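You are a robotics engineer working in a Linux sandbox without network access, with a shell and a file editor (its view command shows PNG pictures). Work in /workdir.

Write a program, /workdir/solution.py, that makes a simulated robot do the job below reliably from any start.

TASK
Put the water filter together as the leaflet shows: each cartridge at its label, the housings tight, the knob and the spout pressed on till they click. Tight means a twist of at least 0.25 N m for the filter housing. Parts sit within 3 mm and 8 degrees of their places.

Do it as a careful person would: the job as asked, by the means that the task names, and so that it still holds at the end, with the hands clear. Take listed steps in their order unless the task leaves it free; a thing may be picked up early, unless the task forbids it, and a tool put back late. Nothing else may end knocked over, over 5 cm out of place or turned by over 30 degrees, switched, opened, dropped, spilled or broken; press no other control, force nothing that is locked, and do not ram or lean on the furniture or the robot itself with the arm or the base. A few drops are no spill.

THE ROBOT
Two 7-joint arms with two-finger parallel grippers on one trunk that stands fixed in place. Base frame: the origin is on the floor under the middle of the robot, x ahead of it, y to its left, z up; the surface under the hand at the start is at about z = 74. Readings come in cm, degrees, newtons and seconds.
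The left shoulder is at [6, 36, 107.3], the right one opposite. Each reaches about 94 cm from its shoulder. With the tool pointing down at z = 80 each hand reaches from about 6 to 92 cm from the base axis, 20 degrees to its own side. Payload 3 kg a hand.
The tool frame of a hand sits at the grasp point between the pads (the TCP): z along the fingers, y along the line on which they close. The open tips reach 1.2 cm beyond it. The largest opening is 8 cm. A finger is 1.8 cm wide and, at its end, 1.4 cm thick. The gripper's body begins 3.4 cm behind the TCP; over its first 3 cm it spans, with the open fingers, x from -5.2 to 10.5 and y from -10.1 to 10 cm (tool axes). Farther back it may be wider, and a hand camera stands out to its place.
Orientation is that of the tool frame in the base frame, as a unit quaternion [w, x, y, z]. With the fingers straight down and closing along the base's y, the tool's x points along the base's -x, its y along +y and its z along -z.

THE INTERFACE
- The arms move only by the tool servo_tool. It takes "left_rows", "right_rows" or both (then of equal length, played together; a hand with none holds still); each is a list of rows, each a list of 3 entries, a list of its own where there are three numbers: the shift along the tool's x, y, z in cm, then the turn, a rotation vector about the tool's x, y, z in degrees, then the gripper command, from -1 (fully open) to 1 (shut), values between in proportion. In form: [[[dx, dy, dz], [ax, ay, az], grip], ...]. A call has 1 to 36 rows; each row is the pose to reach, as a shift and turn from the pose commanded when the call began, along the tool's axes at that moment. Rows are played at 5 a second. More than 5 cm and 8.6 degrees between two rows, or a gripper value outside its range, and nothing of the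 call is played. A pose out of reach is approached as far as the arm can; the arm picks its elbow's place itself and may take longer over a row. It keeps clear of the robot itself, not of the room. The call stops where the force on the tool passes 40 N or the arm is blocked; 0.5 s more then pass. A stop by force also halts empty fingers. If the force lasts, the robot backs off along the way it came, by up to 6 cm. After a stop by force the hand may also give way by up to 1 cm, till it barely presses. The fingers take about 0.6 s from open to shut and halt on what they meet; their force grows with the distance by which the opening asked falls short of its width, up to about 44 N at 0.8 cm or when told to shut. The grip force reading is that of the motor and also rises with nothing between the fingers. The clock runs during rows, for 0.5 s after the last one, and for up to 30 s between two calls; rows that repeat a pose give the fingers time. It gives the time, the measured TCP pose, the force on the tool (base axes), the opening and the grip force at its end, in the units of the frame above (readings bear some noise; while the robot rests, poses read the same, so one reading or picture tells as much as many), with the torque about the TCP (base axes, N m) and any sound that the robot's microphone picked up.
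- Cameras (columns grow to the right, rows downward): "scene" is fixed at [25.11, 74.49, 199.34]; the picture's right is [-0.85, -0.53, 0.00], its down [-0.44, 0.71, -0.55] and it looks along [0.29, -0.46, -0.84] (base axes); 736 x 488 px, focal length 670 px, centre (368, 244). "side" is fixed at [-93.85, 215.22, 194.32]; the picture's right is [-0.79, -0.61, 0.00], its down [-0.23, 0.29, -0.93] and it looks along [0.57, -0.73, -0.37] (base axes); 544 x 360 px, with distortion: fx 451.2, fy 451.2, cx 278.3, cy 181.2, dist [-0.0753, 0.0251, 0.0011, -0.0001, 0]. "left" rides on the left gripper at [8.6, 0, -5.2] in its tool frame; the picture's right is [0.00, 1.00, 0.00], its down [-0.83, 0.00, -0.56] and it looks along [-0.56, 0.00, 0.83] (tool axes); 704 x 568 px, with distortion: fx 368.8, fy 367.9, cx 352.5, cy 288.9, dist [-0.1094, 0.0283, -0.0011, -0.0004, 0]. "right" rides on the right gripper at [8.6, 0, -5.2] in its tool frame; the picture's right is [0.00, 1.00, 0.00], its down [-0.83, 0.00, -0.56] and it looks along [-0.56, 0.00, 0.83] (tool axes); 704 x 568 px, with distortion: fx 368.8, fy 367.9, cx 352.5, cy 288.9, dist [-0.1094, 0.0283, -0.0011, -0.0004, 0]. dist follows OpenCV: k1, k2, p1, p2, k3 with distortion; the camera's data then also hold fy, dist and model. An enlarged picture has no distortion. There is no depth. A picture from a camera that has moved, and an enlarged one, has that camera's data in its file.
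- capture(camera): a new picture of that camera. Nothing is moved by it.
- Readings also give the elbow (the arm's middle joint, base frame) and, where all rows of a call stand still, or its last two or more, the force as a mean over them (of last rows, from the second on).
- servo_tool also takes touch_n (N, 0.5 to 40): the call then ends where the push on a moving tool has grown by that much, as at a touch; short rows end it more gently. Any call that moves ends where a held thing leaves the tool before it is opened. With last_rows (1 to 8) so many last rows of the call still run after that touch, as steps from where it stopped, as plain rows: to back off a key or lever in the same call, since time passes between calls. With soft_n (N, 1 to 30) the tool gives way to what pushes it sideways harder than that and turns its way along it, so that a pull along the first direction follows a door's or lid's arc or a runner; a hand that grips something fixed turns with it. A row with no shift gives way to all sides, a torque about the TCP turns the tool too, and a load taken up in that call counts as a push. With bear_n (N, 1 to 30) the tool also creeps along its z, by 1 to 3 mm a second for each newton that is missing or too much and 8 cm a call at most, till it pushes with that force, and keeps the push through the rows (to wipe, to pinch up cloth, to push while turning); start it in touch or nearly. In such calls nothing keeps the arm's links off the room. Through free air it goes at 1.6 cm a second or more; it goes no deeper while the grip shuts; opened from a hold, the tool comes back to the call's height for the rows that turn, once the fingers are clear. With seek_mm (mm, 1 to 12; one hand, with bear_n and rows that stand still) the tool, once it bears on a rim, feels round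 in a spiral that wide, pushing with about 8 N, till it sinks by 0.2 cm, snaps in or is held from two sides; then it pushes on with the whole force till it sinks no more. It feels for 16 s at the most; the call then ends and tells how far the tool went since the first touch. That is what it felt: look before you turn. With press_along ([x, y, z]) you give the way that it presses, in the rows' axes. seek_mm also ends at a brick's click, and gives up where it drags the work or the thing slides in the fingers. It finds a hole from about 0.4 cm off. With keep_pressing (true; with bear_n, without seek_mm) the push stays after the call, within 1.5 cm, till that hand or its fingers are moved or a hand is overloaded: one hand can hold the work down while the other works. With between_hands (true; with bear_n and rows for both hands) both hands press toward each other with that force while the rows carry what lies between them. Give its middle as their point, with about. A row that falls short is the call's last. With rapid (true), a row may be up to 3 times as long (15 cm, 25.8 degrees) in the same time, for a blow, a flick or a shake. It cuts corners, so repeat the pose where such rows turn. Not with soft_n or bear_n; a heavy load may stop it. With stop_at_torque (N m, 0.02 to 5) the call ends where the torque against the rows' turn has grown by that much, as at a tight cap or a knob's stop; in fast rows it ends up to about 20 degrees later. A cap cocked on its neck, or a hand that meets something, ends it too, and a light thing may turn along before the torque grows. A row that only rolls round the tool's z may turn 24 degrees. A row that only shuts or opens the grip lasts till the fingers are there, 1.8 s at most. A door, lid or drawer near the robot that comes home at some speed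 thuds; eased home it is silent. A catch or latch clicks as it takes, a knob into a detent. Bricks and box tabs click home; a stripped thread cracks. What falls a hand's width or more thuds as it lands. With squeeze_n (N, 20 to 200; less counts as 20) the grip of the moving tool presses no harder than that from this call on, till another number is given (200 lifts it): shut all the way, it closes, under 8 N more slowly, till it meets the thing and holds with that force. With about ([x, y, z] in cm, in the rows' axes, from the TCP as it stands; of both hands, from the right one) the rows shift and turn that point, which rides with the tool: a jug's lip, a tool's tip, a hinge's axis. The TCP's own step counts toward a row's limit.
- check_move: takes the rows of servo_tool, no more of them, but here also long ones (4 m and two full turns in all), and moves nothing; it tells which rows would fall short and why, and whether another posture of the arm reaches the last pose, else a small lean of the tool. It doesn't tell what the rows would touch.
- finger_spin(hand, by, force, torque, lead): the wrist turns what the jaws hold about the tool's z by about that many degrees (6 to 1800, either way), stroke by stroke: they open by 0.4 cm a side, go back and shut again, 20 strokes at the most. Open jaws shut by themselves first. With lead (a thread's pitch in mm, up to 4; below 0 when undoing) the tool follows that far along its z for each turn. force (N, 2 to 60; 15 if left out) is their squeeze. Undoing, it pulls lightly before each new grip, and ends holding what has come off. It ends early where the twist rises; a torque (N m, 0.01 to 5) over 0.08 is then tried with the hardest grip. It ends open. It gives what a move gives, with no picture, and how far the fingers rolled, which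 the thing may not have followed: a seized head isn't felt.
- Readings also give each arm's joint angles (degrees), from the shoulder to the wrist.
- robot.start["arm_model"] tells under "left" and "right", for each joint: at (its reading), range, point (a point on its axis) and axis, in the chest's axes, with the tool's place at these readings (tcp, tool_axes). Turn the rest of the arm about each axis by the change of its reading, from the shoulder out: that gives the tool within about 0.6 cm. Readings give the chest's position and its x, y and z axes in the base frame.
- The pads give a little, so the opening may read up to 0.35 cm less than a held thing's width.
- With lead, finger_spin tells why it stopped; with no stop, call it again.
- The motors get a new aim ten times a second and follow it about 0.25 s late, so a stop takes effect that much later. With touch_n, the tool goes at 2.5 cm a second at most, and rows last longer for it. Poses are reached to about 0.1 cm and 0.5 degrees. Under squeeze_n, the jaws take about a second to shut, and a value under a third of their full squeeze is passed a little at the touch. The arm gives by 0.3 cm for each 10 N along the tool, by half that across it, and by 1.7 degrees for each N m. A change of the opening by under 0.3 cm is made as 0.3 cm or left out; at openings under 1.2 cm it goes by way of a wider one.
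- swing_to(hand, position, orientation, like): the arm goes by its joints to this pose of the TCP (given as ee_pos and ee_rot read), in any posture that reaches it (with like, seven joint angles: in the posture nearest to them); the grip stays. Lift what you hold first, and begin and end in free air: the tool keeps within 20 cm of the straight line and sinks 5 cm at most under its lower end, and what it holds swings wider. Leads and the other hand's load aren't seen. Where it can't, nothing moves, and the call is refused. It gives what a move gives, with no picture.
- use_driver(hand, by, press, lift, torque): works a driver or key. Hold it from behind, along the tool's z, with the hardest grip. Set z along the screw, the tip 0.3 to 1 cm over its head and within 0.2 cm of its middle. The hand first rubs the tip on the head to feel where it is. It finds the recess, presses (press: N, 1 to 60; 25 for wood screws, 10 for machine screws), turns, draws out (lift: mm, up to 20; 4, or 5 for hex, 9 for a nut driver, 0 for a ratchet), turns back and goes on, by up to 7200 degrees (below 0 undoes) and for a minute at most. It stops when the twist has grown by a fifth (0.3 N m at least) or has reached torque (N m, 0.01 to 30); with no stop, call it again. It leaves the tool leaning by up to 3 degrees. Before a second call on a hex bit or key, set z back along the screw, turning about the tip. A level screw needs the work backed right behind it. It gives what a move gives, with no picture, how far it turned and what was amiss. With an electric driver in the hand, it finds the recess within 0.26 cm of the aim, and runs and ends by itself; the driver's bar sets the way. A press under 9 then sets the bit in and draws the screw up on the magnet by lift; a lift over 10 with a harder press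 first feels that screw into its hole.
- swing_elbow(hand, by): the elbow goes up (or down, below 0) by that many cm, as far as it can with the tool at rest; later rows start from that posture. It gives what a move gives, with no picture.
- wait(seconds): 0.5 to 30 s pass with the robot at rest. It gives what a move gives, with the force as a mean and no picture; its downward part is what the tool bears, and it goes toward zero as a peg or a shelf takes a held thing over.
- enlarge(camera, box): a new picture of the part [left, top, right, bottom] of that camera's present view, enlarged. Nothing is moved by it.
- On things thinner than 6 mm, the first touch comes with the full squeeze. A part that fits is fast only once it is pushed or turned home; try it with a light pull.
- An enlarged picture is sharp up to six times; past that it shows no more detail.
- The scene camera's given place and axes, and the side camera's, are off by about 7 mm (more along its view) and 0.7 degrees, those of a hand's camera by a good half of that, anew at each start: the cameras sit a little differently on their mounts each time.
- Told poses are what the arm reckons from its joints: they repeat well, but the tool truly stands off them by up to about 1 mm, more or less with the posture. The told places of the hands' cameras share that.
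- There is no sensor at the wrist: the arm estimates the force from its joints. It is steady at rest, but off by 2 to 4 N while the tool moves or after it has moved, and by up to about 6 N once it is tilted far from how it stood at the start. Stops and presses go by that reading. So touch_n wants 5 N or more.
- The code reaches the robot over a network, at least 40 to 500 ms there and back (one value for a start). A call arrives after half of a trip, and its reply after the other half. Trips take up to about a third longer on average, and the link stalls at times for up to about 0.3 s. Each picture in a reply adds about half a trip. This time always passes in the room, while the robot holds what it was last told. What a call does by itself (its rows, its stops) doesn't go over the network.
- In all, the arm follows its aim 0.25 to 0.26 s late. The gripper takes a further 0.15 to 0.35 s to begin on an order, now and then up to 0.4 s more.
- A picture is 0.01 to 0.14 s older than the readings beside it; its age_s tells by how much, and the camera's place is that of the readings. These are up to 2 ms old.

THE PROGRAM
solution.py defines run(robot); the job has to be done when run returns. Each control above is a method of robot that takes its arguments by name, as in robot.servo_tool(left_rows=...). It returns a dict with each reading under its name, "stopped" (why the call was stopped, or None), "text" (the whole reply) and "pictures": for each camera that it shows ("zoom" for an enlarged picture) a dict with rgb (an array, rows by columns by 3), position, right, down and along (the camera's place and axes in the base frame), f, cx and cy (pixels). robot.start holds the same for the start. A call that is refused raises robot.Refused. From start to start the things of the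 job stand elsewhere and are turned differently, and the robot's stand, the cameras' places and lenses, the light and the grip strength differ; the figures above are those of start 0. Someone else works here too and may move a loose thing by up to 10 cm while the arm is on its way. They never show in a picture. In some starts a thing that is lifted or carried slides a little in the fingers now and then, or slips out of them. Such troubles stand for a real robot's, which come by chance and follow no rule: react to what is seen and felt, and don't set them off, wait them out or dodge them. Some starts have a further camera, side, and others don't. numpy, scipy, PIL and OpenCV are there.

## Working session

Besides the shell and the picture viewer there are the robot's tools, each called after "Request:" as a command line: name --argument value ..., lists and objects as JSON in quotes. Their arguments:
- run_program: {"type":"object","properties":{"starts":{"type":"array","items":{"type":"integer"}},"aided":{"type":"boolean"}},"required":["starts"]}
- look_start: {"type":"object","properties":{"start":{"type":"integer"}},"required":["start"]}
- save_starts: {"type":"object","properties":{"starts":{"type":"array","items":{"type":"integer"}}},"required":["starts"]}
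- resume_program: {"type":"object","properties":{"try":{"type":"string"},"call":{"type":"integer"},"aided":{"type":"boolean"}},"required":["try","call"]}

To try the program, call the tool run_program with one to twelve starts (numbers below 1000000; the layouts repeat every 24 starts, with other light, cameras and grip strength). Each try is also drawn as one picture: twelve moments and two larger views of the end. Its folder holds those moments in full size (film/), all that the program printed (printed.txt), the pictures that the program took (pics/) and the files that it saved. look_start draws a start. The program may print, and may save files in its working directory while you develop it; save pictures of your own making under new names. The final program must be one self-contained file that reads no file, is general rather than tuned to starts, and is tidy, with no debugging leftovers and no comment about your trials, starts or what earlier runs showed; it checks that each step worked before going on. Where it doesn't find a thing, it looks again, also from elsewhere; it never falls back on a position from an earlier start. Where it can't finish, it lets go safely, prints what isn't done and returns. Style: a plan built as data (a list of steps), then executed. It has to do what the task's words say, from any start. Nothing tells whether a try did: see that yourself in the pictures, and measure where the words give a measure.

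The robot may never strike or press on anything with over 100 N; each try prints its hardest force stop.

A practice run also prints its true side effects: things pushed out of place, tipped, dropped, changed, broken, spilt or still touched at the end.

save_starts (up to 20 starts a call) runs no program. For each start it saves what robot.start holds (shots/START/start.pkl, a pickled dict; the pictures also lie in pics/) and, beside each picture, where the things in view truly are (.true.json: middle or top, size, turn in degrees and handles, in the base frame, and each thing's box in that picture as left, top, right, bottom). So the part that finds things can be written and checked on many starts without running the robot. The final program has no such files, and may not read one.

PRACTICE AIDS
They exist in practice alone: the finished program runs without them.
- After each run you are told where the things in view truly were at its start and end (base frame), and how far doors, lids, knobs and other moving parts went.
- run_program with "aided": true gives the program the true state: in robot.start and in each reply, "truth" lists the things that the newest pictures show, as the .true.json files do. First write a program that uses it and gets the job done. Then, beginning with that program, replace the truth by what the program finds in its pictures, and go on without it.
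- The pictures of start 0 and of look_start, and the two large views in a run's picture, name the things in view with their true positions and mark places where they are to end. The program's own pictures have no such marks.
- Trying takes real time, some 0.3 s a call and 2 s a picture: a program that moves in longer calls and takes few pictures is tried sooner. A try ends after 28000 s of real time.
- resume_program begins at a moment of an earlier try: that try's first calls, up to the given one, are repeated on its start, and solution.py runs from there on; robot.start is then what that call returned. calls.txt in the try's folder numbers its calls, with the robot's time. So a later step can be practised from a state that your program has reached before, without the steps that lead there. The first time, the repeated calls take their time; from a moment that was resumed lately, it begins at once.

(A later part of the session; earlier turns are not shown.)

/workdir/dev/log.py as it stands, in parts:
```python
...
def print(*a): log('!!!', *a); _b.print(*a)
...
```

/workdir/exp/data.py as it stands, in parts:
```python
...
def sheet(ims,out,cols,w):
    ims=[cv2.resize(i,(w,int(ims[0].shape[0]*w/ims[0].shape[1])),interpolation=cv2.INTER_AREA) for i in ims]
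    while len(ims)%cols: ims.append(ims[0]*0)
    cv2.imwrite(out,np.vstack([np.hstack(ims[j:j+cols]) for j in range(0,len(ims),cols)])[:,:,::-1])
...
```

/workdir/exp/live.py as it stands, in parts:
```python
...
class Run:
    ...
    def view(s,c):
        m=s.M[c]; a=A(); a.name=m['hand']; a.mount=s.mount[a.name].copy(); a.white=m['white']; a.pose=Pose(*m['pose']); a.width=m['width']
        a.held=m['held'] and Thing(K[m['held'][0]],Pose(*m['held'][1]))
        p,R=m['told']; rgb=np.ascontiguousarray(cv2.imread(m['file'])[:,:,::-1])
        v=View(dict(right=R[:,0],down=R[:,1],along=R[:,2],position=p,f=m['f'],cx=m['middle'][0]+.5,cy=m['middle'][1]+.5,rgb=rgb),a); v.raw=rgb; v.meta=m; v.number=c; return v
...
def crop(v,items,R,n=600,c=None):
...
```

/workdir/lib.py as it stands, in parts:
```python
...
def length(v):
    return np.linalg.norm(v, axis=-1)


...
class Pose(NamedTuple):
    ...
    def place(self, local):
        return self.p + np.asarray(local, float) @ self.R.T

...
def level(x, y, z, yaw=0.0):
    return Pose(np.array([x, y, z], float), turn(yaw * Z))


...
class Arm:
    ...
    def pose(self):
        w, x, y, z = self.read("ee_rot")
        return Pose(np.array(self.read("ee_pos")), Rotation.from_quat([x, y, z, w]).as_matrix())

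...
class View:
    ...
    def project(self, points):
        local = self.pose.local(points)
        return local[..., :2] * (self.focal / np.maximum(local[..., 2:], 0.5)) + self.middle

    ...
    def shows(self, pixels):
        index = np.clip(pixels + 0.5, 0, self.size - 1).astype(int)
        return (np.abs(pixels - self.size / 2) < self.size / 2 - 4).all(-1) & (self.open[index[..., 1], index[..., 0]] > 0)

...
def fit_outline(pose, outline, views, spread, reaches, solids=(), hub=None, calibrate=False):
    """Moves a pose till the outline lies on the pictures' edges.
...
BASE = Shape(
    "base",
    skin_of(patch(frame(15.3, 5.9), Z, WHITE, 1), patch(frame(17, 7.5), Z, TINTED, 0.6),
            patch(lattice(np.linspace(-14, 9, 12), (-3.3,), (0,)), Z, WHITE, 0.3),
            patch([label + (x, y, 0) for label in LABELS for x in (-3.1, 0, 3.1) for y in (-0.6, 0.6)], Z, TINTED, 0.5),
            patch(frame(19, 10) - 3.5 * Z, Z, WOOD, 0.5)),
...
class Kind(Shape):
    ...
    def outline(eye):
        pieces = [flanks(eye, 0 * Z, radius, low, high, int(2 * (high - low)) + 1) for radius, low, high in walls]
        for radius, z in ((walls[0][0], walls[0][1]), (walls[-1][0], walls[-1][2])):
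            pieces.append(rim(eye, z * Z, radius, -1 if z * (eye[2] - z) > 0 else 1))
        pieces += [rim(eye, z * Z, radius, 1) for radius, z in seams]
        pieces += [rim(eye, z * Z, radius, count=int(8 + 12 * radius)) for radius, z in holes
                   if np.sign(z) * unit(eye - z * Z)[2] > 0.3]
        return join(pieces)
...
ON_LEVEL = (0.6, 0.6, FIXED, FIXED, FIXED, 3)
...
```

```bash
cd /workdir; ls runs/031_start73 | grep -v "^d0" ; tail -1 runs/031_start*/log.txt | grep END | tr '\n' ' '; grep -v "servo\|swing\|wait\|^.*c[0-9]*       [a-z]" runs/031_start73/log.txt | cut -c1-200 | head -60; grep -h "40 N\|force" runs/031_start*/log.txt | grep -i "stopped\|force" | cut -c1-250
```

```text
calls.txt
film
film.png
log.txt
meta.pkl
pics
printed.txt
solution.py
    0 c0    ===== seal round neck 3 real 0 cpu 1
   17 c16     travel failed: the left hand has no free way to [ 79.  29. 106.]
   41 c35     travel failed: the right hand has no free way to [ 79. -31. 106.]
   60 c51     travel failed: the right hand has no free way to [72. -2. 91.]
   64 c54     fit calibrate base [41, 45, 48] share 0.99 moved [-0.03  0.04  0.02] [-0.    0.   -0.04] at [74.3  -1.05 77.52] TRUE d [-0.1   0.05 -0.42] tilt 0 yaw -86.0 yaw -86.6
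   64 c54   mount right [ 0.22 -0.16 -0.09 -0.08 -0.11  0.1 ]
   83 c69     travel failed: the left hand has no free way to [73.  0. 91.]
   87 c72     fit calibrate base [59, 63, 66] share 0.96 moved [-0.06  0.02 -0.01] [-0.    0.    0.03] at [74.18 -0.97 77.49] TRUE d [ 0.02 -0.03 -0.39] tilt 0 yaw -86.0 yaw -86.8
   87 c72   mount left [-0.02  0.19 -0.16  0.   -0.27  0.04]
   87 c72     fit track_base base [7, 10, 13] share 0.52 moved [ 0.35 -0.03  0.  ] [-0.   0.   0.3] at [74.54 -1.01 77.5 ] TRUE d [-0.34  0.01 -0.4 ] tilt 0 yaw -86.0 yaw -86.5
   87 c72     fit track_base base [7, 10, 13] share 0.52 moved [0.1 0.  0. ] [-0.    0.   -0.36] at [74.54 -1.01 77.5 ] TRUE d [-0.34  0.01 -0.4 ] tilt 0 yaw -86.0 yaw -86.5
   87 c72     fit track_base base [7, 10, 13] share 0.55 moved [-0.12  0.03  0.  ] [0.   0.   0.41] at [73.8  -1.08 77.5 ] TRUE d [ 0.4   0.08 -0.4 ] tilt 0 yaw -86.0 yaw -86.8
   87 c72     fit track_base base [7, 10, 13] share 0.52 moved [0.11 0.03 0.  ] [-0.    0.   -0.19] at [74.54 -1.01 77.5 ] TRUE d [-0.34  0.01 -0.4 ] tilt 0 yaw -86.0 yaw -86.5
   87 c72   !!! seal round neck 3: the base is not where it was
  108 c84     travel failed: the left hand has no free way to [ 79.  29. 106.]
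  129 c103    travel failed: the right hand has no free way to [ 79. -31. 106.]
  132 c106    fit track_base base [75, 78, 81] share 0.52 moved [-0.1   0.02  0.  ] [0.   0.   0.44] at [73.82 -1.08 77.5 ] TRUE d [ 0.38  0.08 -0.4 ] tilt 0 yaw -86.0 yaw -86.7
  132 c106    fit track_base base [75, 78, 81] share 0.52 moved [ 0.15  0.02 -0.  ] [-0.  0.  0.] at [74.54 -1.02 77.5 ] TRUE d [-0.34  0.02 -0.4 ] tilt 0 yaw -86.0 yaw -86.5
  132 c106    fit track_base base [75, 78, 81] share 0.52 moved [-0.13  0.    0.  ] [0.   0.   0.47] at [73.82 -1.08 77.5 ] TRUE d [ 0.38  0.08 -0.4 ] tilt 0 yaw -86.0 yaw -86.7
  132 c106    fit track_base base [75, 78, 81] share 0.52 moved [ 0.11  0.02 -0.  ] [-0.    0.   -0.01] at [74.54 -1.02 77.5 ] TRUE d [-0.34  0.02 -0.4 ] tilt 0 yaw -86.0 yaw -86.5
  132 c106  !!! seal round neck 3: the base is not where it was
  160 c120    travel failed: the left hand has no free way to [ 79.  29. 106.]
  179 c137    travel failed: the right hand has no free way to [ 79. -31. 106.]
  181 c140    fit track_base base [111, 114, 117] share 0.53 moved [-0.12 -0.01  0.  ] [0.   0.   0.42] at [73.83 -1.09 77.5 ] TRUE d [ 0.37  0.09 -0.4 ] tilt 0 yaw -86.0 yaw -86.8
  181 c140    fit track_base base [111, 114, 117] share 0.51 moved [-0.03  0.1   0.  ] [0. 0. 1.] at [74.38 -0.92 77.5 ] TRUE d [-0.18 -0.08 -0.4 ] tilt 0 yaw -86.0 yaw -85.1
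  181 c140    fit track_base base [111, 114, 117] share 0.53 moved [0.08 0.08 0.  ] [0.   0.   1.46] at [74.06 -0.99 77.5 ] TRUE d [ 0.14 -0.01 -0.4 ] tilt 0 yaw -86.0 yaw -85.7
  181 c140    fit track_base base [111, 114, 117] share 0.53 moved [ 0.1   0.06 -0.  ] [-0.   -0.    0.16] at [74.52 -0.99 77.5 ] TRUE d [-0.32 -0.01 -0.4 ] tilt 0 yaw -86.0 yaw -86.1
  181 c140  !!! seal round neck 3: the base is not where it was
  210 c154    travel failed: the left hand has no free way to [ 79.  29. 106.]
  229 c171    travel failed: the right hand has no free way to [ 79. -31. 106.]
  231 c174    fit track_base base [145, 148, 151] share 0.54 moved [-0.17 -0.03  0.  ] [0.   0.   0.39] at [73.81 -1.1  77.5 ] TRUE d [ 0.39  0.1  -0.4 ] tilt 0 yaw -86.0 yaw -86.8
  231 c174    fit track_base base [145, 148, 151] share 0.51 moved [ 0.11  0.01 -0.  ] [-0.   -0.   -0.12] at [74.53 -1.03 77.5 ] TRUE d [-0.33  0.03 -0.4 ] tilt 0 yaw -86.0 yaw -86.4
  231 c174    fit track_base base [145, 148, 151] share 0.54 moved [-0.14 -0.02  0.  ] [0.   0.   0.19] at [73.81 -1.1  77.5 ] TRUE d [ 0.39  0.1  -0.4 ] tilt 0 yaw -86.0 yaw -86.8
  231 c174    fit track_base base [145, 148, 151] share 0.51 moved [ 0.1  0.  -0. ] [-0.   -0.   -0.17] at [74.53 -1.03 77.5 ] TRUE d [-0.33  0.03 -0.4 ] tilt 0 yaw -86.0 yaw -86.4
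  231 c174  !!! seal round neck 3: the base is not where it was
  259 c188    travel failed: the left hand has no free way to [ 79.  29. 106.]
  280 c208    travel failed: the right hand has no free way to [ 79. -31. 106.]
  282 c211    fit track_base base [179, 182, 185] share 0.51 moved [0.15 0.11 0.  ] [0.   0.   1.52] at [74.11 -0.97 77.5 ] TRUE d [ 0.09 -0.03 -0.4 ] tilt 0 yaw -86.0 yaw -85.5
  282 c211    fit track_base base [179, 182, 185] share 0.49 moved [-0.04  0.11  0.  ] [0.   0.   1.01] at [74.36 -0.92 77.5 ] TRUE d [-0.16 -0.08 -0.4 ] tilt 0 yaw -86.0 yaw -85.1
  282 c211    fit track_base base [179, 182, 185] share 0.49 moved [-0.08  0.02  0.  ] [0.   0.   0.64] at [73.81 -1.1  77.5 ] TRUE d [ 0.39  0.1  -0.4 ] tilt 0 yaw -86.0 yaw -86.8
  282 c211    fit track_base base [179, 182, 185] share 0.52 moved [ 0.13  0.03 -0.  ] [-0.   -0.    0.06] at [74.51 -1.03 77.5 ] TRUE d [-0.31  0.03 -0.4 ] tilt 0 yaw -86.0 yaw -86.5
  282 c211  !!! seal round neck 3: the base is not where it was
  309 c225    travel failed: the left hand has no free way to [ 79.  29. 106.]
  328 c242    travel failed: the right hand has no free way to [ 79. -31. 106.]
  330 c245    fit track_base base [216, 219, 222] share 0.52 moved [-0.07  0.03  0.  ] [0.   0.   0.63] at [73.82 -1.09 77.5 ] TRUE d [ 0.38  0.09 -0.4 ] tilt 0 yaw -86.0 yaw -86.8
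  330 c245    fit track_base base [216, 219, 222] share 0.52 moved [ 0.11  0.02 -0.  ] [-0.   -0.    0.05] at [74.51 -1.02 77.5 ] TRUE d [-0.31  0.02 -0.4 ] tilt 0 yaw -86.0 yaw -86.5
  330 c245    fit track_base base [216, 219, 222] share 0.55 moved [0.27 0.21 0.  ] [0.   0.   2.16] at [74.3  -0.89 77.5 ] TRUE d [-0.1  -0.11 -0.4 ] tilt 0 yaw -86.0 yaw -84.7
  330 c245    fit track_base base [216, 219, 222] share 0.52 moved [ 0.12  0.02 -0.  ] [-0.   -0.    0.06] at [74.51 -1.02 77.5 ] TRUE d [-0.31  0.02 -0.4 ] tilt 0 yaw -86.0 yaw -86.5
  330 c245  !!! seal round neck 3: the base is not where it was
  357 c259    travel failed: the left hand has no free way to [ 79.  29. 106.]
  377 c277    travel failed: the right hand has no free way to [ 79. -31. 106.]
  379 c280    fit track_base base [250, 253, 256] share 0.54 moved [0.25 0.2  0.  ] [0.   0.   2.13] at [74.28 -0.9  77.5 ] TRUE d [-0.08 -0.1  -0.4 ] tilt 0 yaw -86.0 yaw -84.7
  379 c280    fit track_base base [250, 253, 256] share 0.55 moved [-0.03  0.1   0.  ] [0.   0.   1.12] at [74.3  -0.89 77.5 ] TRUE d [-0.1  -0.11 -0.4 ] tilt 0 yaw -86.0 yaw -84.7
  379 c280    fit track_base base [250, 253, 256] share 0.54 moved [-0.06  0.    0.  ] [0.   0.   0.52] at [73.81 -1.11 77.5 ] TRUE d [ 0.39  0.11 -0.4 ] tilt 0 yaw -86.0 yaw -86.8
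  379 c280    fit track_base base [250, 253, 256] share 0.55 moved [0.   0.14 0.  ] [0.  0.  1.5] at [74.3  -0.89 77.5 ] TRUE d [-0.1  -0.11 -0.4 ] tilt 0 yaw -86.0 yaw -84.7
  379 c280  !!! seal round neck 3: the base is not where it was
  407 c295    travel failed: the left hand has no free way to [ 79.  29. 106.]
  425 c312    travel failed: the right hand has no free way to [ 79. -31. 106.]
  428 c315    fit track_base base [286, 289, 292] share 0.55 moved [-0.03  0.04  0.  ] [0.   0.   0.64] at [73.85 -1.07 77.5 ] TRUE d [ 0.35  0.07 -0.4 ] tilt 0 yaw -86.0 yaw -86.7
  428 c315    fit track_base base [286, 289, 292] share 0.52 moved [ 0.1   0.02 -0.  ] [-0.  -0.  -0.2] at [74.53 -1.   77.5 ] TRUE d [-0.33  0.   -0.4 ] tilt 0 yaw -86.0 yaw -86.5
  562 c314       servo l {'touch_n': 6} [66.99 16.57 85.25] F [-0.9, 0.3, 1.3] w 3.71 gf 41.2 stopped in row 14 (left hand): the force on the tool changed by as much as was asked; the 
  617 c344       servo l {'touch_n': 6} [68.1   8.08 85.22] F [0.2, 0.5, 1.3] w 3.77 gf 41.0 stopped in row 14 (left hand): the force on the tool changed by as much as was asked; the 
  676 c376       servo l {'touch_n': 6} [68.91 -0.35 85.2 ] F [-0.5, 0.6, 1.3] w 3.77 gf 41.6 stopped in row 14 (left hand): the force on the tool changed by as much as was asked; the 
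  746 c410       servo r {'touch_n': 6} [68.14  8.07 88.8 ] F [0.0, -0.2, -0.9] w 5.75 gf 41.5 stopped in row 27 (right hand): the force on the tool changed by as much as was asked; the
  798 c411       finge r {'hand': 'right', 'by': 720, 'force': 25, 'torque': 0.4, 'lead': 3} [68.16  8.08 88.25] F [0.9, 0.6, 0.1] w 7.28 gf 0.0  fingers rolled: 720.0
  826 c412       finge r {'hand': 'right', 'by': 720, 'force': 25, 'torque': 0.4, 'lead': 3} [68.16  8.1  88.09] F [-0.2, -0.4, 0.1] w 7.24 gf 0.0 the twist at the wrist rose to the torque asked for fingers rolled: 192.0
  890 c442       servo r {'touch_n': 6} [48.22 -0.76 78.6 ] F [0.3, 0.5, 1.7] w 5.47 gf 41.1 stopped in row 9 (right hand): the force on the tool changed by as much as was asked; the 
  946 c469       servo l {'touch_n': 6} [67.21 16.57 88.85] F [-1.0, 1.5, 0.4] w 5.75 gf 40.8 stopped in row 27 (left hand): the force on the tool changed by as much as was asked; the 
  990 c470       finge l {'hand': 'left', 'by': 720, 'force': 25, 'torque': 0.4, 'lead': 3} [67.32 16.56 88.18] F [-1.9, 1.6, 0.6] w 7.28 gf 0.0  fingers rolled: 720.0
 1016 c471       finge l {'hand': 'left', 'by': 720, 'force': 25, 'torque': 0.4, 'lead': 3} [67.28 16.51 88.1 ] F [-0.8, 1.3, 0.4] w 7.28 gf 0.0 the twist at the wrist rose to the torque asked for fingers rolled: 192.0
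 1066 c496       servo r {'touch_n': 5} [ 70.78 -53.59  81.35] F [-0.9, -0.4, 3.0] w 0.0 gf 31.6 stopped in row 8 (right hand): the force on the tool changed by as much as was asked; the 
 1104 c513       servo r {'touch_n': 7} [ 68.69 -47.25  78.19] F [-1.2, 2.5, -1.2] w 7.21 gf 0.1 stopped in row 4 (right hand): the force on the tool changed by as much as was asked; the 
 1210 c570       servo r {'touch_n': 7} [ 68.72 -47.32  77.99] F [-0.6, 0.2, 2.4] w 7.21 gf 0.1 stopped in row 5 (right hand): the force on the tool changed by as much as was asked; the 
 1308 c625       servo r {'touch_n': 7} [ 68.72 -47.26  78.43] F [-1.0, -0.2, 0.7] w 7.21 gf 0.1 stopped in row 4 (right hand): the force on the tool changed by as much as was asked; the 
 1415 c683       servo r {'touch_n': 7} [ 68.76 -47.31  77.99] F [-1.4, 0.1, 0.9] w 7.21 gf 0.2 stopped in row 5 (right hand): the force on the tool changed by as much as was asked; the 
 1515 c738       servo r {'touch_n': 7} [ 68.65 -47.25  77.63] F [-0.7, 0.0, 1.2] w 7.21 gf 0.1 stopped in row 5 (right hand): the force on the tool changed by as much as was asked; the 
 1538 c748       servo r {'touch_n': 6} [48.   -4.55 77.68] F [-1.2, 0.3, 2.0] w 5.68 gf 40.8 stopped in row 10 (right hand): the force on the tool changed by as much as was asked; the
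 1598 c781       servo l {'touch_n': 6} [47.99 -0.08 84.19] F [-0.2, 2.3, 0.9] w 5.64 gf 41.1 stopped in row 10 (left hand): the force on the tool changed by as much as was asked; the 
 1644 c804       servo l {'touch_n': 6} [68.62 -0.32 88.88] F [-1.0, 2.2, 1.0] w 5.64 gf 40.7 stopped in row 27 (left hand): the force on the tool changed by as much as was asked; the 
 1688 c805       finge l {'hand': 'left', 'by': 720, 'force': 25, 'torque': 0.4, 'lead': 3} [68.61 -0.33 88.36] F [0.4, 1.1, 1.2] w 7.17 gf 0.1  fingers rolled: 720.0
 1714 c806       finge l {'hand': 'left', 'by': 720, 'force': 25, 'torque': 0.4, 'lead': 3} [68.47 -0.3  88.2 ] F [0.0, 1.3, -0.1] w 7.17 gf 0.0 the twist at the wrist rose to the torque asked for fingers rolled: 191.0
 2047 c999       servo r {'touch_n': 6} [72.47 -7.11 81.15] F [-1.1, 0.8, 3.5] w 2.72 gf 40.7 stopped in row 6 (right hand): the force on the tool changed by as much as was asked; the 
 2054 c1002      servo r {'touch_n': 6} [72.52 -7.42 79.76] F [0.0, 0.2, 2.2] w 2.72 gf 40.7 stopped in row 3 (right hand): the force on the tool changed by as much as was asked; the 
 2117 c1036      servo r {'touch_n': 6} [66.14 -7.78 79.11] F [0.8, 0.9, 0.1] w 3.5 gf 40.4 stopped in row 12 (right hand): the force on the tool changed by as much as was asked; the
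 2177 c1068      servo r {'touch_n': 6} [65.64 -7.98 91.34] F [1.5, -1.4, 1.2] w 1.12 gf 41.3 stopped in row 11 (right hand): the force on the tool changed by as much as was asked; the
  528 c361       servo r {'squeeze_n': 40} [59.19 15.22 75.24] F [0.2, 0.0, 2.3] w 0.88 gf 0.0 stopped in row 1 (right hand): the force on the tool passed its limit at 40 N (the reading
  620 c423       servo l {'squeeze_n': 40} [61.31 23.8  75.27] F [-0.7, 0.8, 0.3] w 0.69 gf 0.0 stopped in row 1 (left hand): the force on the tool passed its limit at 40 N (the readings
  228 c124       servo r {'touch_n': 6} [45.29  2.57 75.55] F [-1.9, -0.9, 0.7] w 0.58 gf 27.7 stopped in row 9 (right hand): the force on the tool changed by as much as was asked; the 
  700 c390       servo l {'touch_n': 6} [65.99  0.87 85.18] F [-0.9, 0.5, 1.5] w 3.71 gf 28.0 stopped in row 13 (left hand): the force on the tool changed by as much as was asked; the 
  764 c426       servo l {'touch_n': 6} [ 68.62 -15.83  85.26] F [-1.0, -0.2, 0.7] w 3.72 gf 28.2 stopped in row 13 (left hand): the force on the tool changed by as much as was asked; the 
  826 c462       servo l {'touch_n': 6} [45.07  0.04 81.88] F [-0.9, -3.2, 2.5] w 3.71 gf 28.3 stopped in row 10 (left hand): the force on the tool changed by as much as was asked; the 
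  878 c491       servo r {'touch_n': 6} [67.29 -7.52 85.3 ] F [-1.1, 0.6, 0.8] w 3.71 gf 28.4 stopped in row 13 (right hand): the force on the tool changed by as much as was asked; the
  942 c525       servo r {'touch_n': 6} [66.03  0.78 88.91] F [-0.7, -0.4, -1.5] w 5.76 gf 28.1 stopped in row 27 (right hand): the force on the tool changed by as much as was asked; the
  996 c526       finge r {'hand': 'right', 'by': 720, 'force': 25, 'torque': 0.4, 'lead': 3} [66.04  0.81 88.38] F [-2.2, -0.5, 0.2] w 7.28 gf 0.0  fingers rolled: 720.0
 1023 c527       finge r {'hand': 'right', 'by': 720, 'force': 25, 'torque': 0.4, 'lead': 3} [66.07  0.66 88.22] F [-3.3, -1.4, -0.2] w 7.26 gf 0.2 the twist at the wrist rose to the torque asked for fingers rolled: 181.0
 1088 c561       servo r {'touch_n': 6} [67.32 -7.63 88.88] F [-0.7, -4.0, 0.3] w 5.76 gf 27.9 stopped in row 28 (right hand): the force on the tool changed by as much as was asked; the
 1139 c562       finge r {'hand': 'right', 'by': 720, 'force': 25, 'torque': 0.4, 'lead': 3} [67.33 -7.62 88.26] F [-1.7, -2.3, -1.2] w 7.28 gf 0.0  fingers rolled: 720.0
 1167 c563       finge r {'hand': 'right', 'by': 720, 'force': 25, 'torque': 0.4, 'lead': 3} [67.45 -7.66 88.08] F [-2.8, -0.7, -1.4] w 7.29 gf 0.0 the twist at the wrist rose to the torque asked for fingers rolled: 190.0
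< truncated lines 108-256 >
...s much as was asked; the 
 1478 c794       servo r {'touch_n': 6} [60.41 -6.93 93.41] F [0.1, 1.0, 1.6] w 1.13 gf 34.9 stopped in row 8 (right hand): the force on the tool changed by as much as was asked; the 
 1482 c796       servo r {'touch_n': 6} [60.18 -6.53 93.42] F [-0.5, 1.0, 1.6] w 1.13 gf 34.8 stopped in row 9 (right hand): the force on the tool changed by as much as was asked; the 
 1486 c798       servo r {'touch_n': 6} [59.93 -6.32 93.28] F [-1.0, 0.7, 0.6] w 1.13 gf 34.1 stopped in row 9 (right hand): the force on the tool changed by as much as was asked; the 
 1489 c800       servo r {'touch_n': 6} [59.43 -6.21 93.41] F [0.6, 0.9, 1.5] w 1.13 gf 35.0 stopped in row 8 (right hand): the force on the tool changed by as much as was asked; the 
 1493 c802       servo r {'touch_n': 6} [59.08 -6.52 93.43] F [-0.6, -0.3, -0.1] w 1.13 gf 35.1 stopped in row 9 (right hand): the force on the tool changed by as much as was asked; the 
 1497 c804       servo r {'touch_n': 6} [58.88 -6.85 93.41] F [-0.5, 0.4, 2.3] w 1.13 gf 34.9 stopped in row 9 (right hand): the force on the tool changed by as much as was asked; the 
 1501 c806       servo r {'touch_n': 6} [59.16 -7.48 93.43] F [-0.5, 0.8, 1.5] w 1.13 gf 35.0 stopped in row 8 (right hand): the force on the tool changed by as much as was asked; the 
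 1504 c808       servo r {'touch_n': 6} [59.44 -7.55 93.4 ] F [-0.9, 0.6, 0.8] w 1.13 gf 35.0 stopped in row 9 (right hand): the force on the tool changed by as much as was asked; the 
 1508 c810       servo r {'touch_n': 6} [59.91 -7.65 93.42] F [-1.2, 0.7, 0.6] w 1.13 gf 35.4 stopped in row 9 (right hand): the force on the tool changed by as much as was asked; the 
 1512 c812       servo r {'touch_n': 6} [60.26 -7.33 93.41] F [0.1, 0.1, 2.6] w 1.13 gf 35.4 stopped in row 8 (right hand): the force on the tool changed by as much as was asked; the 
  553 c297       servo l {'touch_n': 6} [71.87  5.99 85.31] F [1.5, 0.4, 0.6] w 3.77 gf 28.8 stopped in row 14 (left hand): the force on the tool changed by as much as was asked; the 
  616 c332       servo l {'touch_n': 6} [72.14 -2.61 85.33] F [1.9, 0.2, 0.4] w 3.77 gf 29.0 stopped in row 13 (left hand): the force on the tool changed by as much as was asked; the 
  676 c364       servo l {'touch_n': 6} [ 72.32 -10.97  85.19] F [1.8, -0.3, 1.1] w 3.74 gf 29.1 stopped in row 14 (left hand): the force on the tool changed by as much as was asked; the 
  744 c396       servo r {'touch_n': 6} [48.6  -0.59 81.43] F [0.9, -1.6, -1.5] w 5.47 gf 28.8 stopped in row 10 (right hand): the force on the tool changed by as much as was asked; the
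  802 c426       servo l {'touch_n': 6} [71.77  5.91 89.02] F [1.7, -0.1, 0.0] w 5.68 gf 29.1 stopped in row 27 (left hand): the force on the tool changed by as much as was asked; the 
  845 c427       finge l {'hand': 'left', 'by': 720, 'force': 25, 'torque': 0.4, 'lead': 3} [71.69  6.1  88.28] F [1.4, 0.2, -0.3] w 7.17 gf 0.1  fingers rolled: 720.0
  883 c428       finge l {'hand': 'left', 'by': 720, 'force': 25, 'torque': 0.4, 'lead': 3} [71.55  6.02 88.09] F [1.9, -0.1, -0.8] w 7.17 gf 0.1 the twist at the wrist rose to the torque asked for fingers rolled: 320.0
  959 c465       servo r {'touch_n': 6} [48.55 -0.53 81.45] F [1.7, 0.4, -0.9] w 5.51 gf 29.1 stopped in row 10 (right hand): the force on the tool changed by as much as was asked; the
 1007 c488       servo r {'touch_n': 6} [71.75 -2.55 88.85] F [0.7, -2.6, -4.0] w 5.71 gf 29.1 stopped in row 27 (right hand): the force on the tool changed by as much as was asked; the
 1059 c489       finge r {'hand': 'right', 'by': 720, 'force': 25, 'torque': 0.4, 'lead': 3} [71.84 -2.56 88.33] F [1.7, -2.3, -1.4] w 7.21 gf 0.1  fingers rolled: 720.0
 1085 c490       finge r {'hand': 'right', 'by': 720, 'force': 25, 'torque': 0.4, 'lead': 3} [71.89 -2.56 88.14] F [1.8, -2.0, -0.8] w 7.28 gf 0.1 the twist at the wrist rose to the torque asked for fingers rolled: 170.0
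 1197 c547       servo r {'touch_n': 6} [48.02  0.03 84.29] F [1.3, 0.9, -1.7] w 5.75 gf 29.0 stopped in row 10 (right hand): the force on the tool changed by as much as was asked; the
 1244 c570       servo r {'touch_n': 6} [ 71.87 -11.09  88.85] F [5.4, -0.2, -3.6] w 5.75 gf 29.4 stopped in row 27 (right hand): the force on the tool changed by as much as was asked; the
 1297 c571       finge r {'hand': 'right', 'by': 720, 'force': 25, 'torque': 0.4, 'lead': 3} [ 71.95 -11.1   88.32] F [2.6, -1.1, -0.4] w 7.28 gf 0.0  fingers rolled: 720.0
 1323 c572       finge r {'hand': 'right', 'by': 720, 'force': 25, 'torque': 0.4, 'lead': 3} [ 71.84 -10.97  88.1 ] F [1.4, -1.4, -0.7] w 7.28 gf 0.0 the twist at the wrist rose to the torque asked for fingers rolled: 181.0
 1376 c601       servo r {'touch_n': 6} [ 75.34 -18.5   79.66] F [1.4, -0.9, 0.0] w 2.72 gf 28.7 stopped in row 10 (right hand): the force on the tool changed by as much as was asked; the
 1444 c637       servo r {'touch_n': 6} [ 68.91 -18.48  79.02] F [1.6, 0.2, -0.9] w 3.54 gf 29.4 stopped in row 12 (right hand): the force on the tool changed by as much as was asked; the
 1586 c715       servo r {'touch_n': 6} [ 68.56 -18.52  91.35] F [1.4, -2.1, 0.8] w 1.16 gf 29.1 stopped in row 11 (right hand): the force on the tool changed by as much as was asked; the
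  475 c291       servo l {'touch_n': 6} [63.36  0.3  85.24] F [-0.4, 0.7, 0.8] w 3.77 gf 30.7 stopped in row 13 (left hand): the force on the tool changed by as much as was asked; the 
  526 c324       servo l {'touch_n': 6} [63.34 -8.27 85.2 ] F [0.8, 1.3, 1.5] w 3.71 gf 31.1 stopped in row 14 (left hand): the force on the tool changed by as much as was asked; the 
  585 c357       servo l {'touch_n': 6} [44.93 -0.15 81.76] F [1.6, -0.6, 3.4] w 3.71 gf 31.1 stopped in row 9 (left hand): the force on the tool changed by as much as was asked; the c
  634 c387       servo r {'touch_n': 6} [ 63.47 -16.73  85.27] F [-0.2, -1.0, 1.4] w 3.77 gf 30.5 stopped in row 13 (right hand): the force on the tool changed by as much as was asked; the
  690 c418       servo r {'touch_n': 6} [63.38  0.3  88.86] F [-1.7, -0.2, 0.2] w 5.75 gf 30.6 stopped in row 26 (right hand): the force on the tool changed by as much as was asked; the
  743 c419       finge r {'hand': 'right', 'by': 720, 'force': 25, 'torque': 0.4, 'lead': 3} [63.3   0.31 88.23] F [-1.4, 0.1, 1.5] w 7.28 gf 0.1  fingers rolled: 720.0
  770 c420       finge r {'hand': 'right', 'by': 720, 'force': 25, 'torque': 0.4, 'lead': 3} [63.37  0.21 88.05] F [-0.2, 0.3, 0.7] w 7.34 gf 0.1 the twist at the wrist rose to the torque asked for fingers rolled: 171.0
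  825 c451       servo r {'touch_n': 6} [63.47 -8.19 88.84] F [-1.0, -0.3, 2.6] w 5.75 gf 30.8 stopped in row 27 (right hand): the force on the tool changed by as much as was asked; the
  877 c452       finge r {'hand': 'right', 'by': 720, 'force': 25, 'torque': 0.4, 'lead': 3} [63.4  -8.21 88.34] F [-0.8, 0.2, 1.3] w 7.28 gf 0.0  fingers rolled: 720.0
  904 c453       finge r {'hand': 'right', 'by': 720, 'force': 25, 'torque': 0.4, 'lead': 3} [63.46 -8.24 88.2 ] F [-0.1, 0.5, -0.3] w 7.34 gf 0.1 the twist at the wrist rose to the torque asked for fingers rolled: 181.0
  966 c487       servo r {'touch_n': 6} [45.05 -1.39 76.68] F [-1.3, -0.4, -0.1] w 5.47 gf 30.6 stopped in row 10 (right hand): the force on the tool changed by as much as was asked; the
 1009 c511       servo r {'touch_n': 6} [45.01  0.04 84.36] F [-2.1, -0.1, 1.3] w 5.71 gf 30.7 stopped in row 9 (right hand): the force on the tool changed by as much as was asked; the 
 1052 c533       servo r {'touch_n': 6} [ 63.25 -16.77  88.89] F [-0.5, -0.2, 1.0] w 5.71 gf 30.9 stopped in row 27 (right hand): the force on the tool changed by as much as was asked; the
 1105 c534       finge r {'hand': 'right', 'by': 720, 'force': 25, 'torque': 0.4, 'lead': 3} [ 63.23 -16.75  88.33] F [-2.9, 0.4, 1.6] w 7.21 gf 0.1  fingers rolled: 720.0
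 1131 c535       finge r {'hand': 'right', 'by': 720, 'force': 25, 'torque': 0.4, 'lead': 3} [ 63.24 -16.76  88.25] F [-1.0, 0.3, -1.0] w 7.17 gf 0.0 the twist at the wrist rose to the torque asked for fingers rolled: 189.0
 1176 c564       servo r {'touch_n': 6} [ 66.67 -24.35  79.63] F [-1.4, -0.8, -0.4] w 2.72 gf 30.5 stopped in row 10 (right hand): the force on the tool changed by as much as was asked; the
 1242 c603       servo r {'touch_n': 6} [ 60.19 -24.08  79.1 ] F [-1.2, 0.3, -0.7] w 3.5 gf 30.8 stopped in row 12 (right hand): the force on the tool changed by as much as was asked; the
 1301 c638       servo r {'touch_n': 6} [ 59.79 -24.21  91.36] F [0.0, 2.2, 1.3] w 1.16 gf 30.6 stopped in row 11 (right hand): the force on the tool changed by as much as was asked; the
  385 c184       servo r {'squeeze_n': 40} [51.55 20.9  75.28] F [0.7, 1.1, 0.0] w 1.38 gf 0.1 stopped in row 1 (right hand): the force on the tool passed its limit at 40 N (the reading
  725 c345       servo l {'touch_n': 6} [68.83  2.71 85.27] F [-0.3, 0.5, -0.1] w 3.77 gf 25.1 stopped in row 13 (left hand): the force on the tool changed by as much as was asked; the 
  797 c381       servo l {'touch_n': 6} [69.61 -5.84 85.27] F [-2.1, 0.1, 0.3] w 3.77 gf 25.2 stopped in row 13 (left hand): the force on the tool changed by as much as was asked; the 
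  866 c413       servo l {'touch_n': 6} [47.96 -0.08 81.77] F [-2.9, 0.2, -0.7] w 3.69 gf 24.8 stopped in row 10 (left hand): the force on the tool changed by as much as was asked; the 
  920 c438       servo l {'touch_n': 6} [68.07 11.05 85.25] F [-1.6, 0.6, -0.5] w 3.72 gf 25.1 stopped in row 13 (left hand): the force on the tool changed by as much as was asked; the 
  992 c471       servo r {'touch_n': 6} [48.01 -0.03 84.38] F [-1.1, -0.8, -1.2] w 5.75 gf 24.9 stopped in row 9 (right hand): the force on the tool changed by as much as was asked; the 
 1059 c501       servo l {'touch_n': 6} [68.07 11.13 88.87] F [-1.1, 0.0, -1.6] w 5.72 gf 25.6 stopped in row 27 (left hand): the force on the tool changed by as much as was asked; the 
 1101 c502       finge l {'hand': 'left', 'by': 720, 'force': 25, 'torque': 0.4, 'lead': 3} [68.12 11.16 88.28] F [-2.3, 0.0, 0.0] w 7.2 gf 0.2  fingers rolled: 720.0
 1126 c503       finge l {'hand': 'left', 'by': 720, 'force': 25, 'torque': 0.4, 'lead': 3} [68.   11.18 88.14] F [-1.3, -0.1, 0.6] w 7.28 gf 0.0 the twist at the wrist rose to the torque asked for fingers rolled: 190.0
 1330 c593       servo r {'touch_n': 6} [47.99  4.56 76.7 ] F [0.5, 1.0, 0.8] w 5.49 gf 25.2 stopped in row 10 (right hand): the force on the tool changed by as much as was asked; the
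 1399 c626       servo l {'touch_n': 6} [47.99  0.09 84.33] F [-0.2, -0.4, -1.1] w 5.67 gf 25.6 stopped in row 10 (left hand): the force on the tool changed by as much as was asked; the 
 1459 c654       servo l {'touch_n': 6} [68.65  2.61 88.88] F [-0.3, -0.7, -2.3] w 5.67 gf 25.0 stopped in row 27 (left hand): the force on the tool changed by as much as was asked; the 
 1501 c655       finge l {'hand': 'left', 'by': 720, 'force': 25, 'torque': 0.4, 'lead': 3} [68.66  2.61 88.25] F [-1.8, 0.9, 0.3] w 7.18 gf 0.0  fingers rolled: 720.0
 1526 c656       finge l {'hand': 'left', 'by': 720, 'force': 25, 'torque': 0.4, 'lead': 3} [68.68  2.61 88.08] F [-1.6, -0.2, -0.3] w 7.18 gf 0.1 the twist at the wrist rose to the torque asked for fingers rolled: 181.0
 1618 c698       servo r {'touch_n': 6} [47.99 -1.55 77.8 ] F [0.3, 0.7, -1.3] w 5.49 gf 25.2 stopped in row 10 (right hand): the force on the tool changed by as much as was asked; the
 1685 c731       servo l {'touch_n': 6} [47.97  0.06 84.39] F [-1.0, -1.2, -2.1] w 5.67 gf 24.8 stopped in row 9 (left hand): the force on the tool changed by as much as was asked; the c
 1748 c760       servo r {'touch_n': 6} [69.21 -5.82 88.89] F [1.4, 0.6, -0.6] w 5.67 gf 25.0 stopped in row 27 (right hand): the force on the tool changed by as much as was asked; the
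 1801 c761       finge r {'hand': 'right', 'by': 720, 'force': 25, 'torque': 0.4, 'lead': 3} [69.24 -5.83 88.2 ] F [0.0, -0.2, -0.1] w 7.18 gf 0.0  fingers rolled: 720.0
 1826 c762       finge r {'hand': 'right', 'by': 720, 'force': 25, 'torque': 0.4, 'lead': 3} [69.21 -5.78 88.06] F [0.8, 0.4, -1.2] w 7.18 gf 0.2 the twist at the wrist rose to the torque asked for fingers rolled: 180.0
 1903 c802       servo r {'touch_n': 6} [ 73.35 -12.66  81.08] F [-0.8, -1.7, 0.5] w 2.7 gf 24.7 stopped in row 6 (right hand): the force on the tool changed by as much as was asked; the 
 1912 c805       servo r {'touch_n': 6} [ 73.25 -13.16  79.7 ] F [0.8, 0.1, -0.2] w 2.7 gf 25.6 stopped in row 3 (right hand): the force on the tool changed by as much as was asked; the 
 2006 c853       servo l {'touch_n': 6} [ 66.75 -13.63  79.12] F [-1.1, -0.7, 0.8] w 3.51 gf 24.9 stopped in row 12 (left hand): the force on the tool changed by as much as was asked; the 
 2095 c897       servo r {'touch_n': 6} [ 66.35 -13.41  93.1 ] F [0.1, 0.6, 0.2] w 1.12 gf 24.8 stopped in row 7 (right hand): the force on the tool changed by as much as was asked; the 
 2100 c899       servo r {'touch_n': 6} [ 66.7  -13.45  93.14] F [0.9, 0.6, -0.6] w 1.12 gf 25.1 stopped in row 8 (right hand): the force on the tool changed by as much as was asked; the 
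 2104 c901       servo r {'touch_n': 6} [ 66.46 -13.09  93.13] F [0.7, -0.4, 1.4] w 1.12 gf 25.3 stopped in row 8 (right hand): the force on the tool changed by as much as was asked; the 
 2109 c903       servo r {'touch_n': 6} [ 66.13 -13.11  93.09] F [1.4, 1.2, 0.5] w 1.12 gf 25.3 stopped in row 8 (right hand): the force on the tool changed by as much as was asked; the 
 2114 c905       servo r {'touch_n': 6} [ 66.   -13.41  93.1 ] F [1.1, 0.6, 1.4] w 1.12 gf 24.9 stopped in row 8 (right hand): the force on the tool changed by as much as was asked; the 
 2118 c907       servo r {'touch_n': 6} [ 66.07 -13.7   93.09] F [0.1, 0.7, 0.7] w 1.12 gf 25.5 stopped in row 8 (right hand): the force on the tool changed by as much as was asked; the 
 2122 c909       servo r {'touch_n': 6} [ 66.53 -13.7   95.13] F [0.0, 1.2, 0.6] w 1.12 gf 25.3 stopped in row 3 (right hand): the force on the tool changed by as much as was asked; the 
 2127 c911       servo r {'touch_n': 6} [ 67.03 -13.48  95.14] F [1.5, 1.1, 0.4] w 1.12 gf 25.2 stopped in row 9 (right hand): the force on the tool changed by as much as was asked; the 
 2131 c913       servo r {'touch_n': 6} [ 66.93 -13.01  95.16] F [0.2, 0.8, 0.4] w 1.12 gf 24.8 stopped in row 9 (right hand): the force on the tool changed by as much as was asked; the 
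 2136 c915       servo r {'touch_n': 6} [ 66.54 -12.76  95.17] F [1.0, -0.5, -0.2] w 1.12 gf 25.0 stopped in row 9 (right hand): the force on the tool changed by as much as was asked; the 
 2322 c1001      servo l {'touch_n': 6} [ 66.03 -13.64  88.7 ] F [0.4, -0.5, -0.4] w 1.12 gf 24.8 stopped in row 10 (left hand): the force on the tool changed by as much as was asked; the tail: option used in invalid context -- 1
```

```bash
cd /workdir/exp && cat > t37.py <<'EOF'
from live import *
R=Run('031_start73'); C=sorted(R.M); cs=[c for c in C if c<40]; ims=[]
base=level(74.2,-1.0,77.5,-86.5)
for c in cs:
    v=R.view(c); p,s=fit_outline(base,BASE.outline,[v],ON_LEVEL,(0.7, 0.5, 0.3, 0.2, 0.12, 0.1)); print(c,v.arm.name,'%.2f'%s,p.p-base.p,v.shows(v.project(base.place(BASE.outline(0)[0]))).sum(),length(v.pose.p-base.p))
    ims.append(crop(v,[(BASE,base)],15,500))
sheet(ims[:8],'../v/a.png',4,500)
EOF
python t37.py
```

```text
7 left 0.94 [-0.05 -0.1  -0.  ] 120 49.331718894822416
10 left 0.93 [-0.43 -0.07 -0.  ] 120 55.342800053198026
13 left 0.89 [-0.41 -0.15 -0.  ] 70 43.913373484860884
16 left 0.93 [-0.38  0.03 -0.  ] 118 52.38998028130623
19 left 0.89 [-0.24 -0.23 -0.  ] 65 53.26152032468459
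26 right 0.94 [ 0.13 -0.08 -0.  ] 120 49.13541824123697
29 right 0.94 [ 0.34  0.01 -0.  ] 120 54.96742252041892
32 right 0.85 [0.37 0.08 0.  ] 45 43.6091963546728
35 right 0.94 [0.33 0.03 0.  ] 120 52.18225499295466
38 right 0.90 [ 0.25 -0.15 -0.  ] 69 53.19753539428456
```

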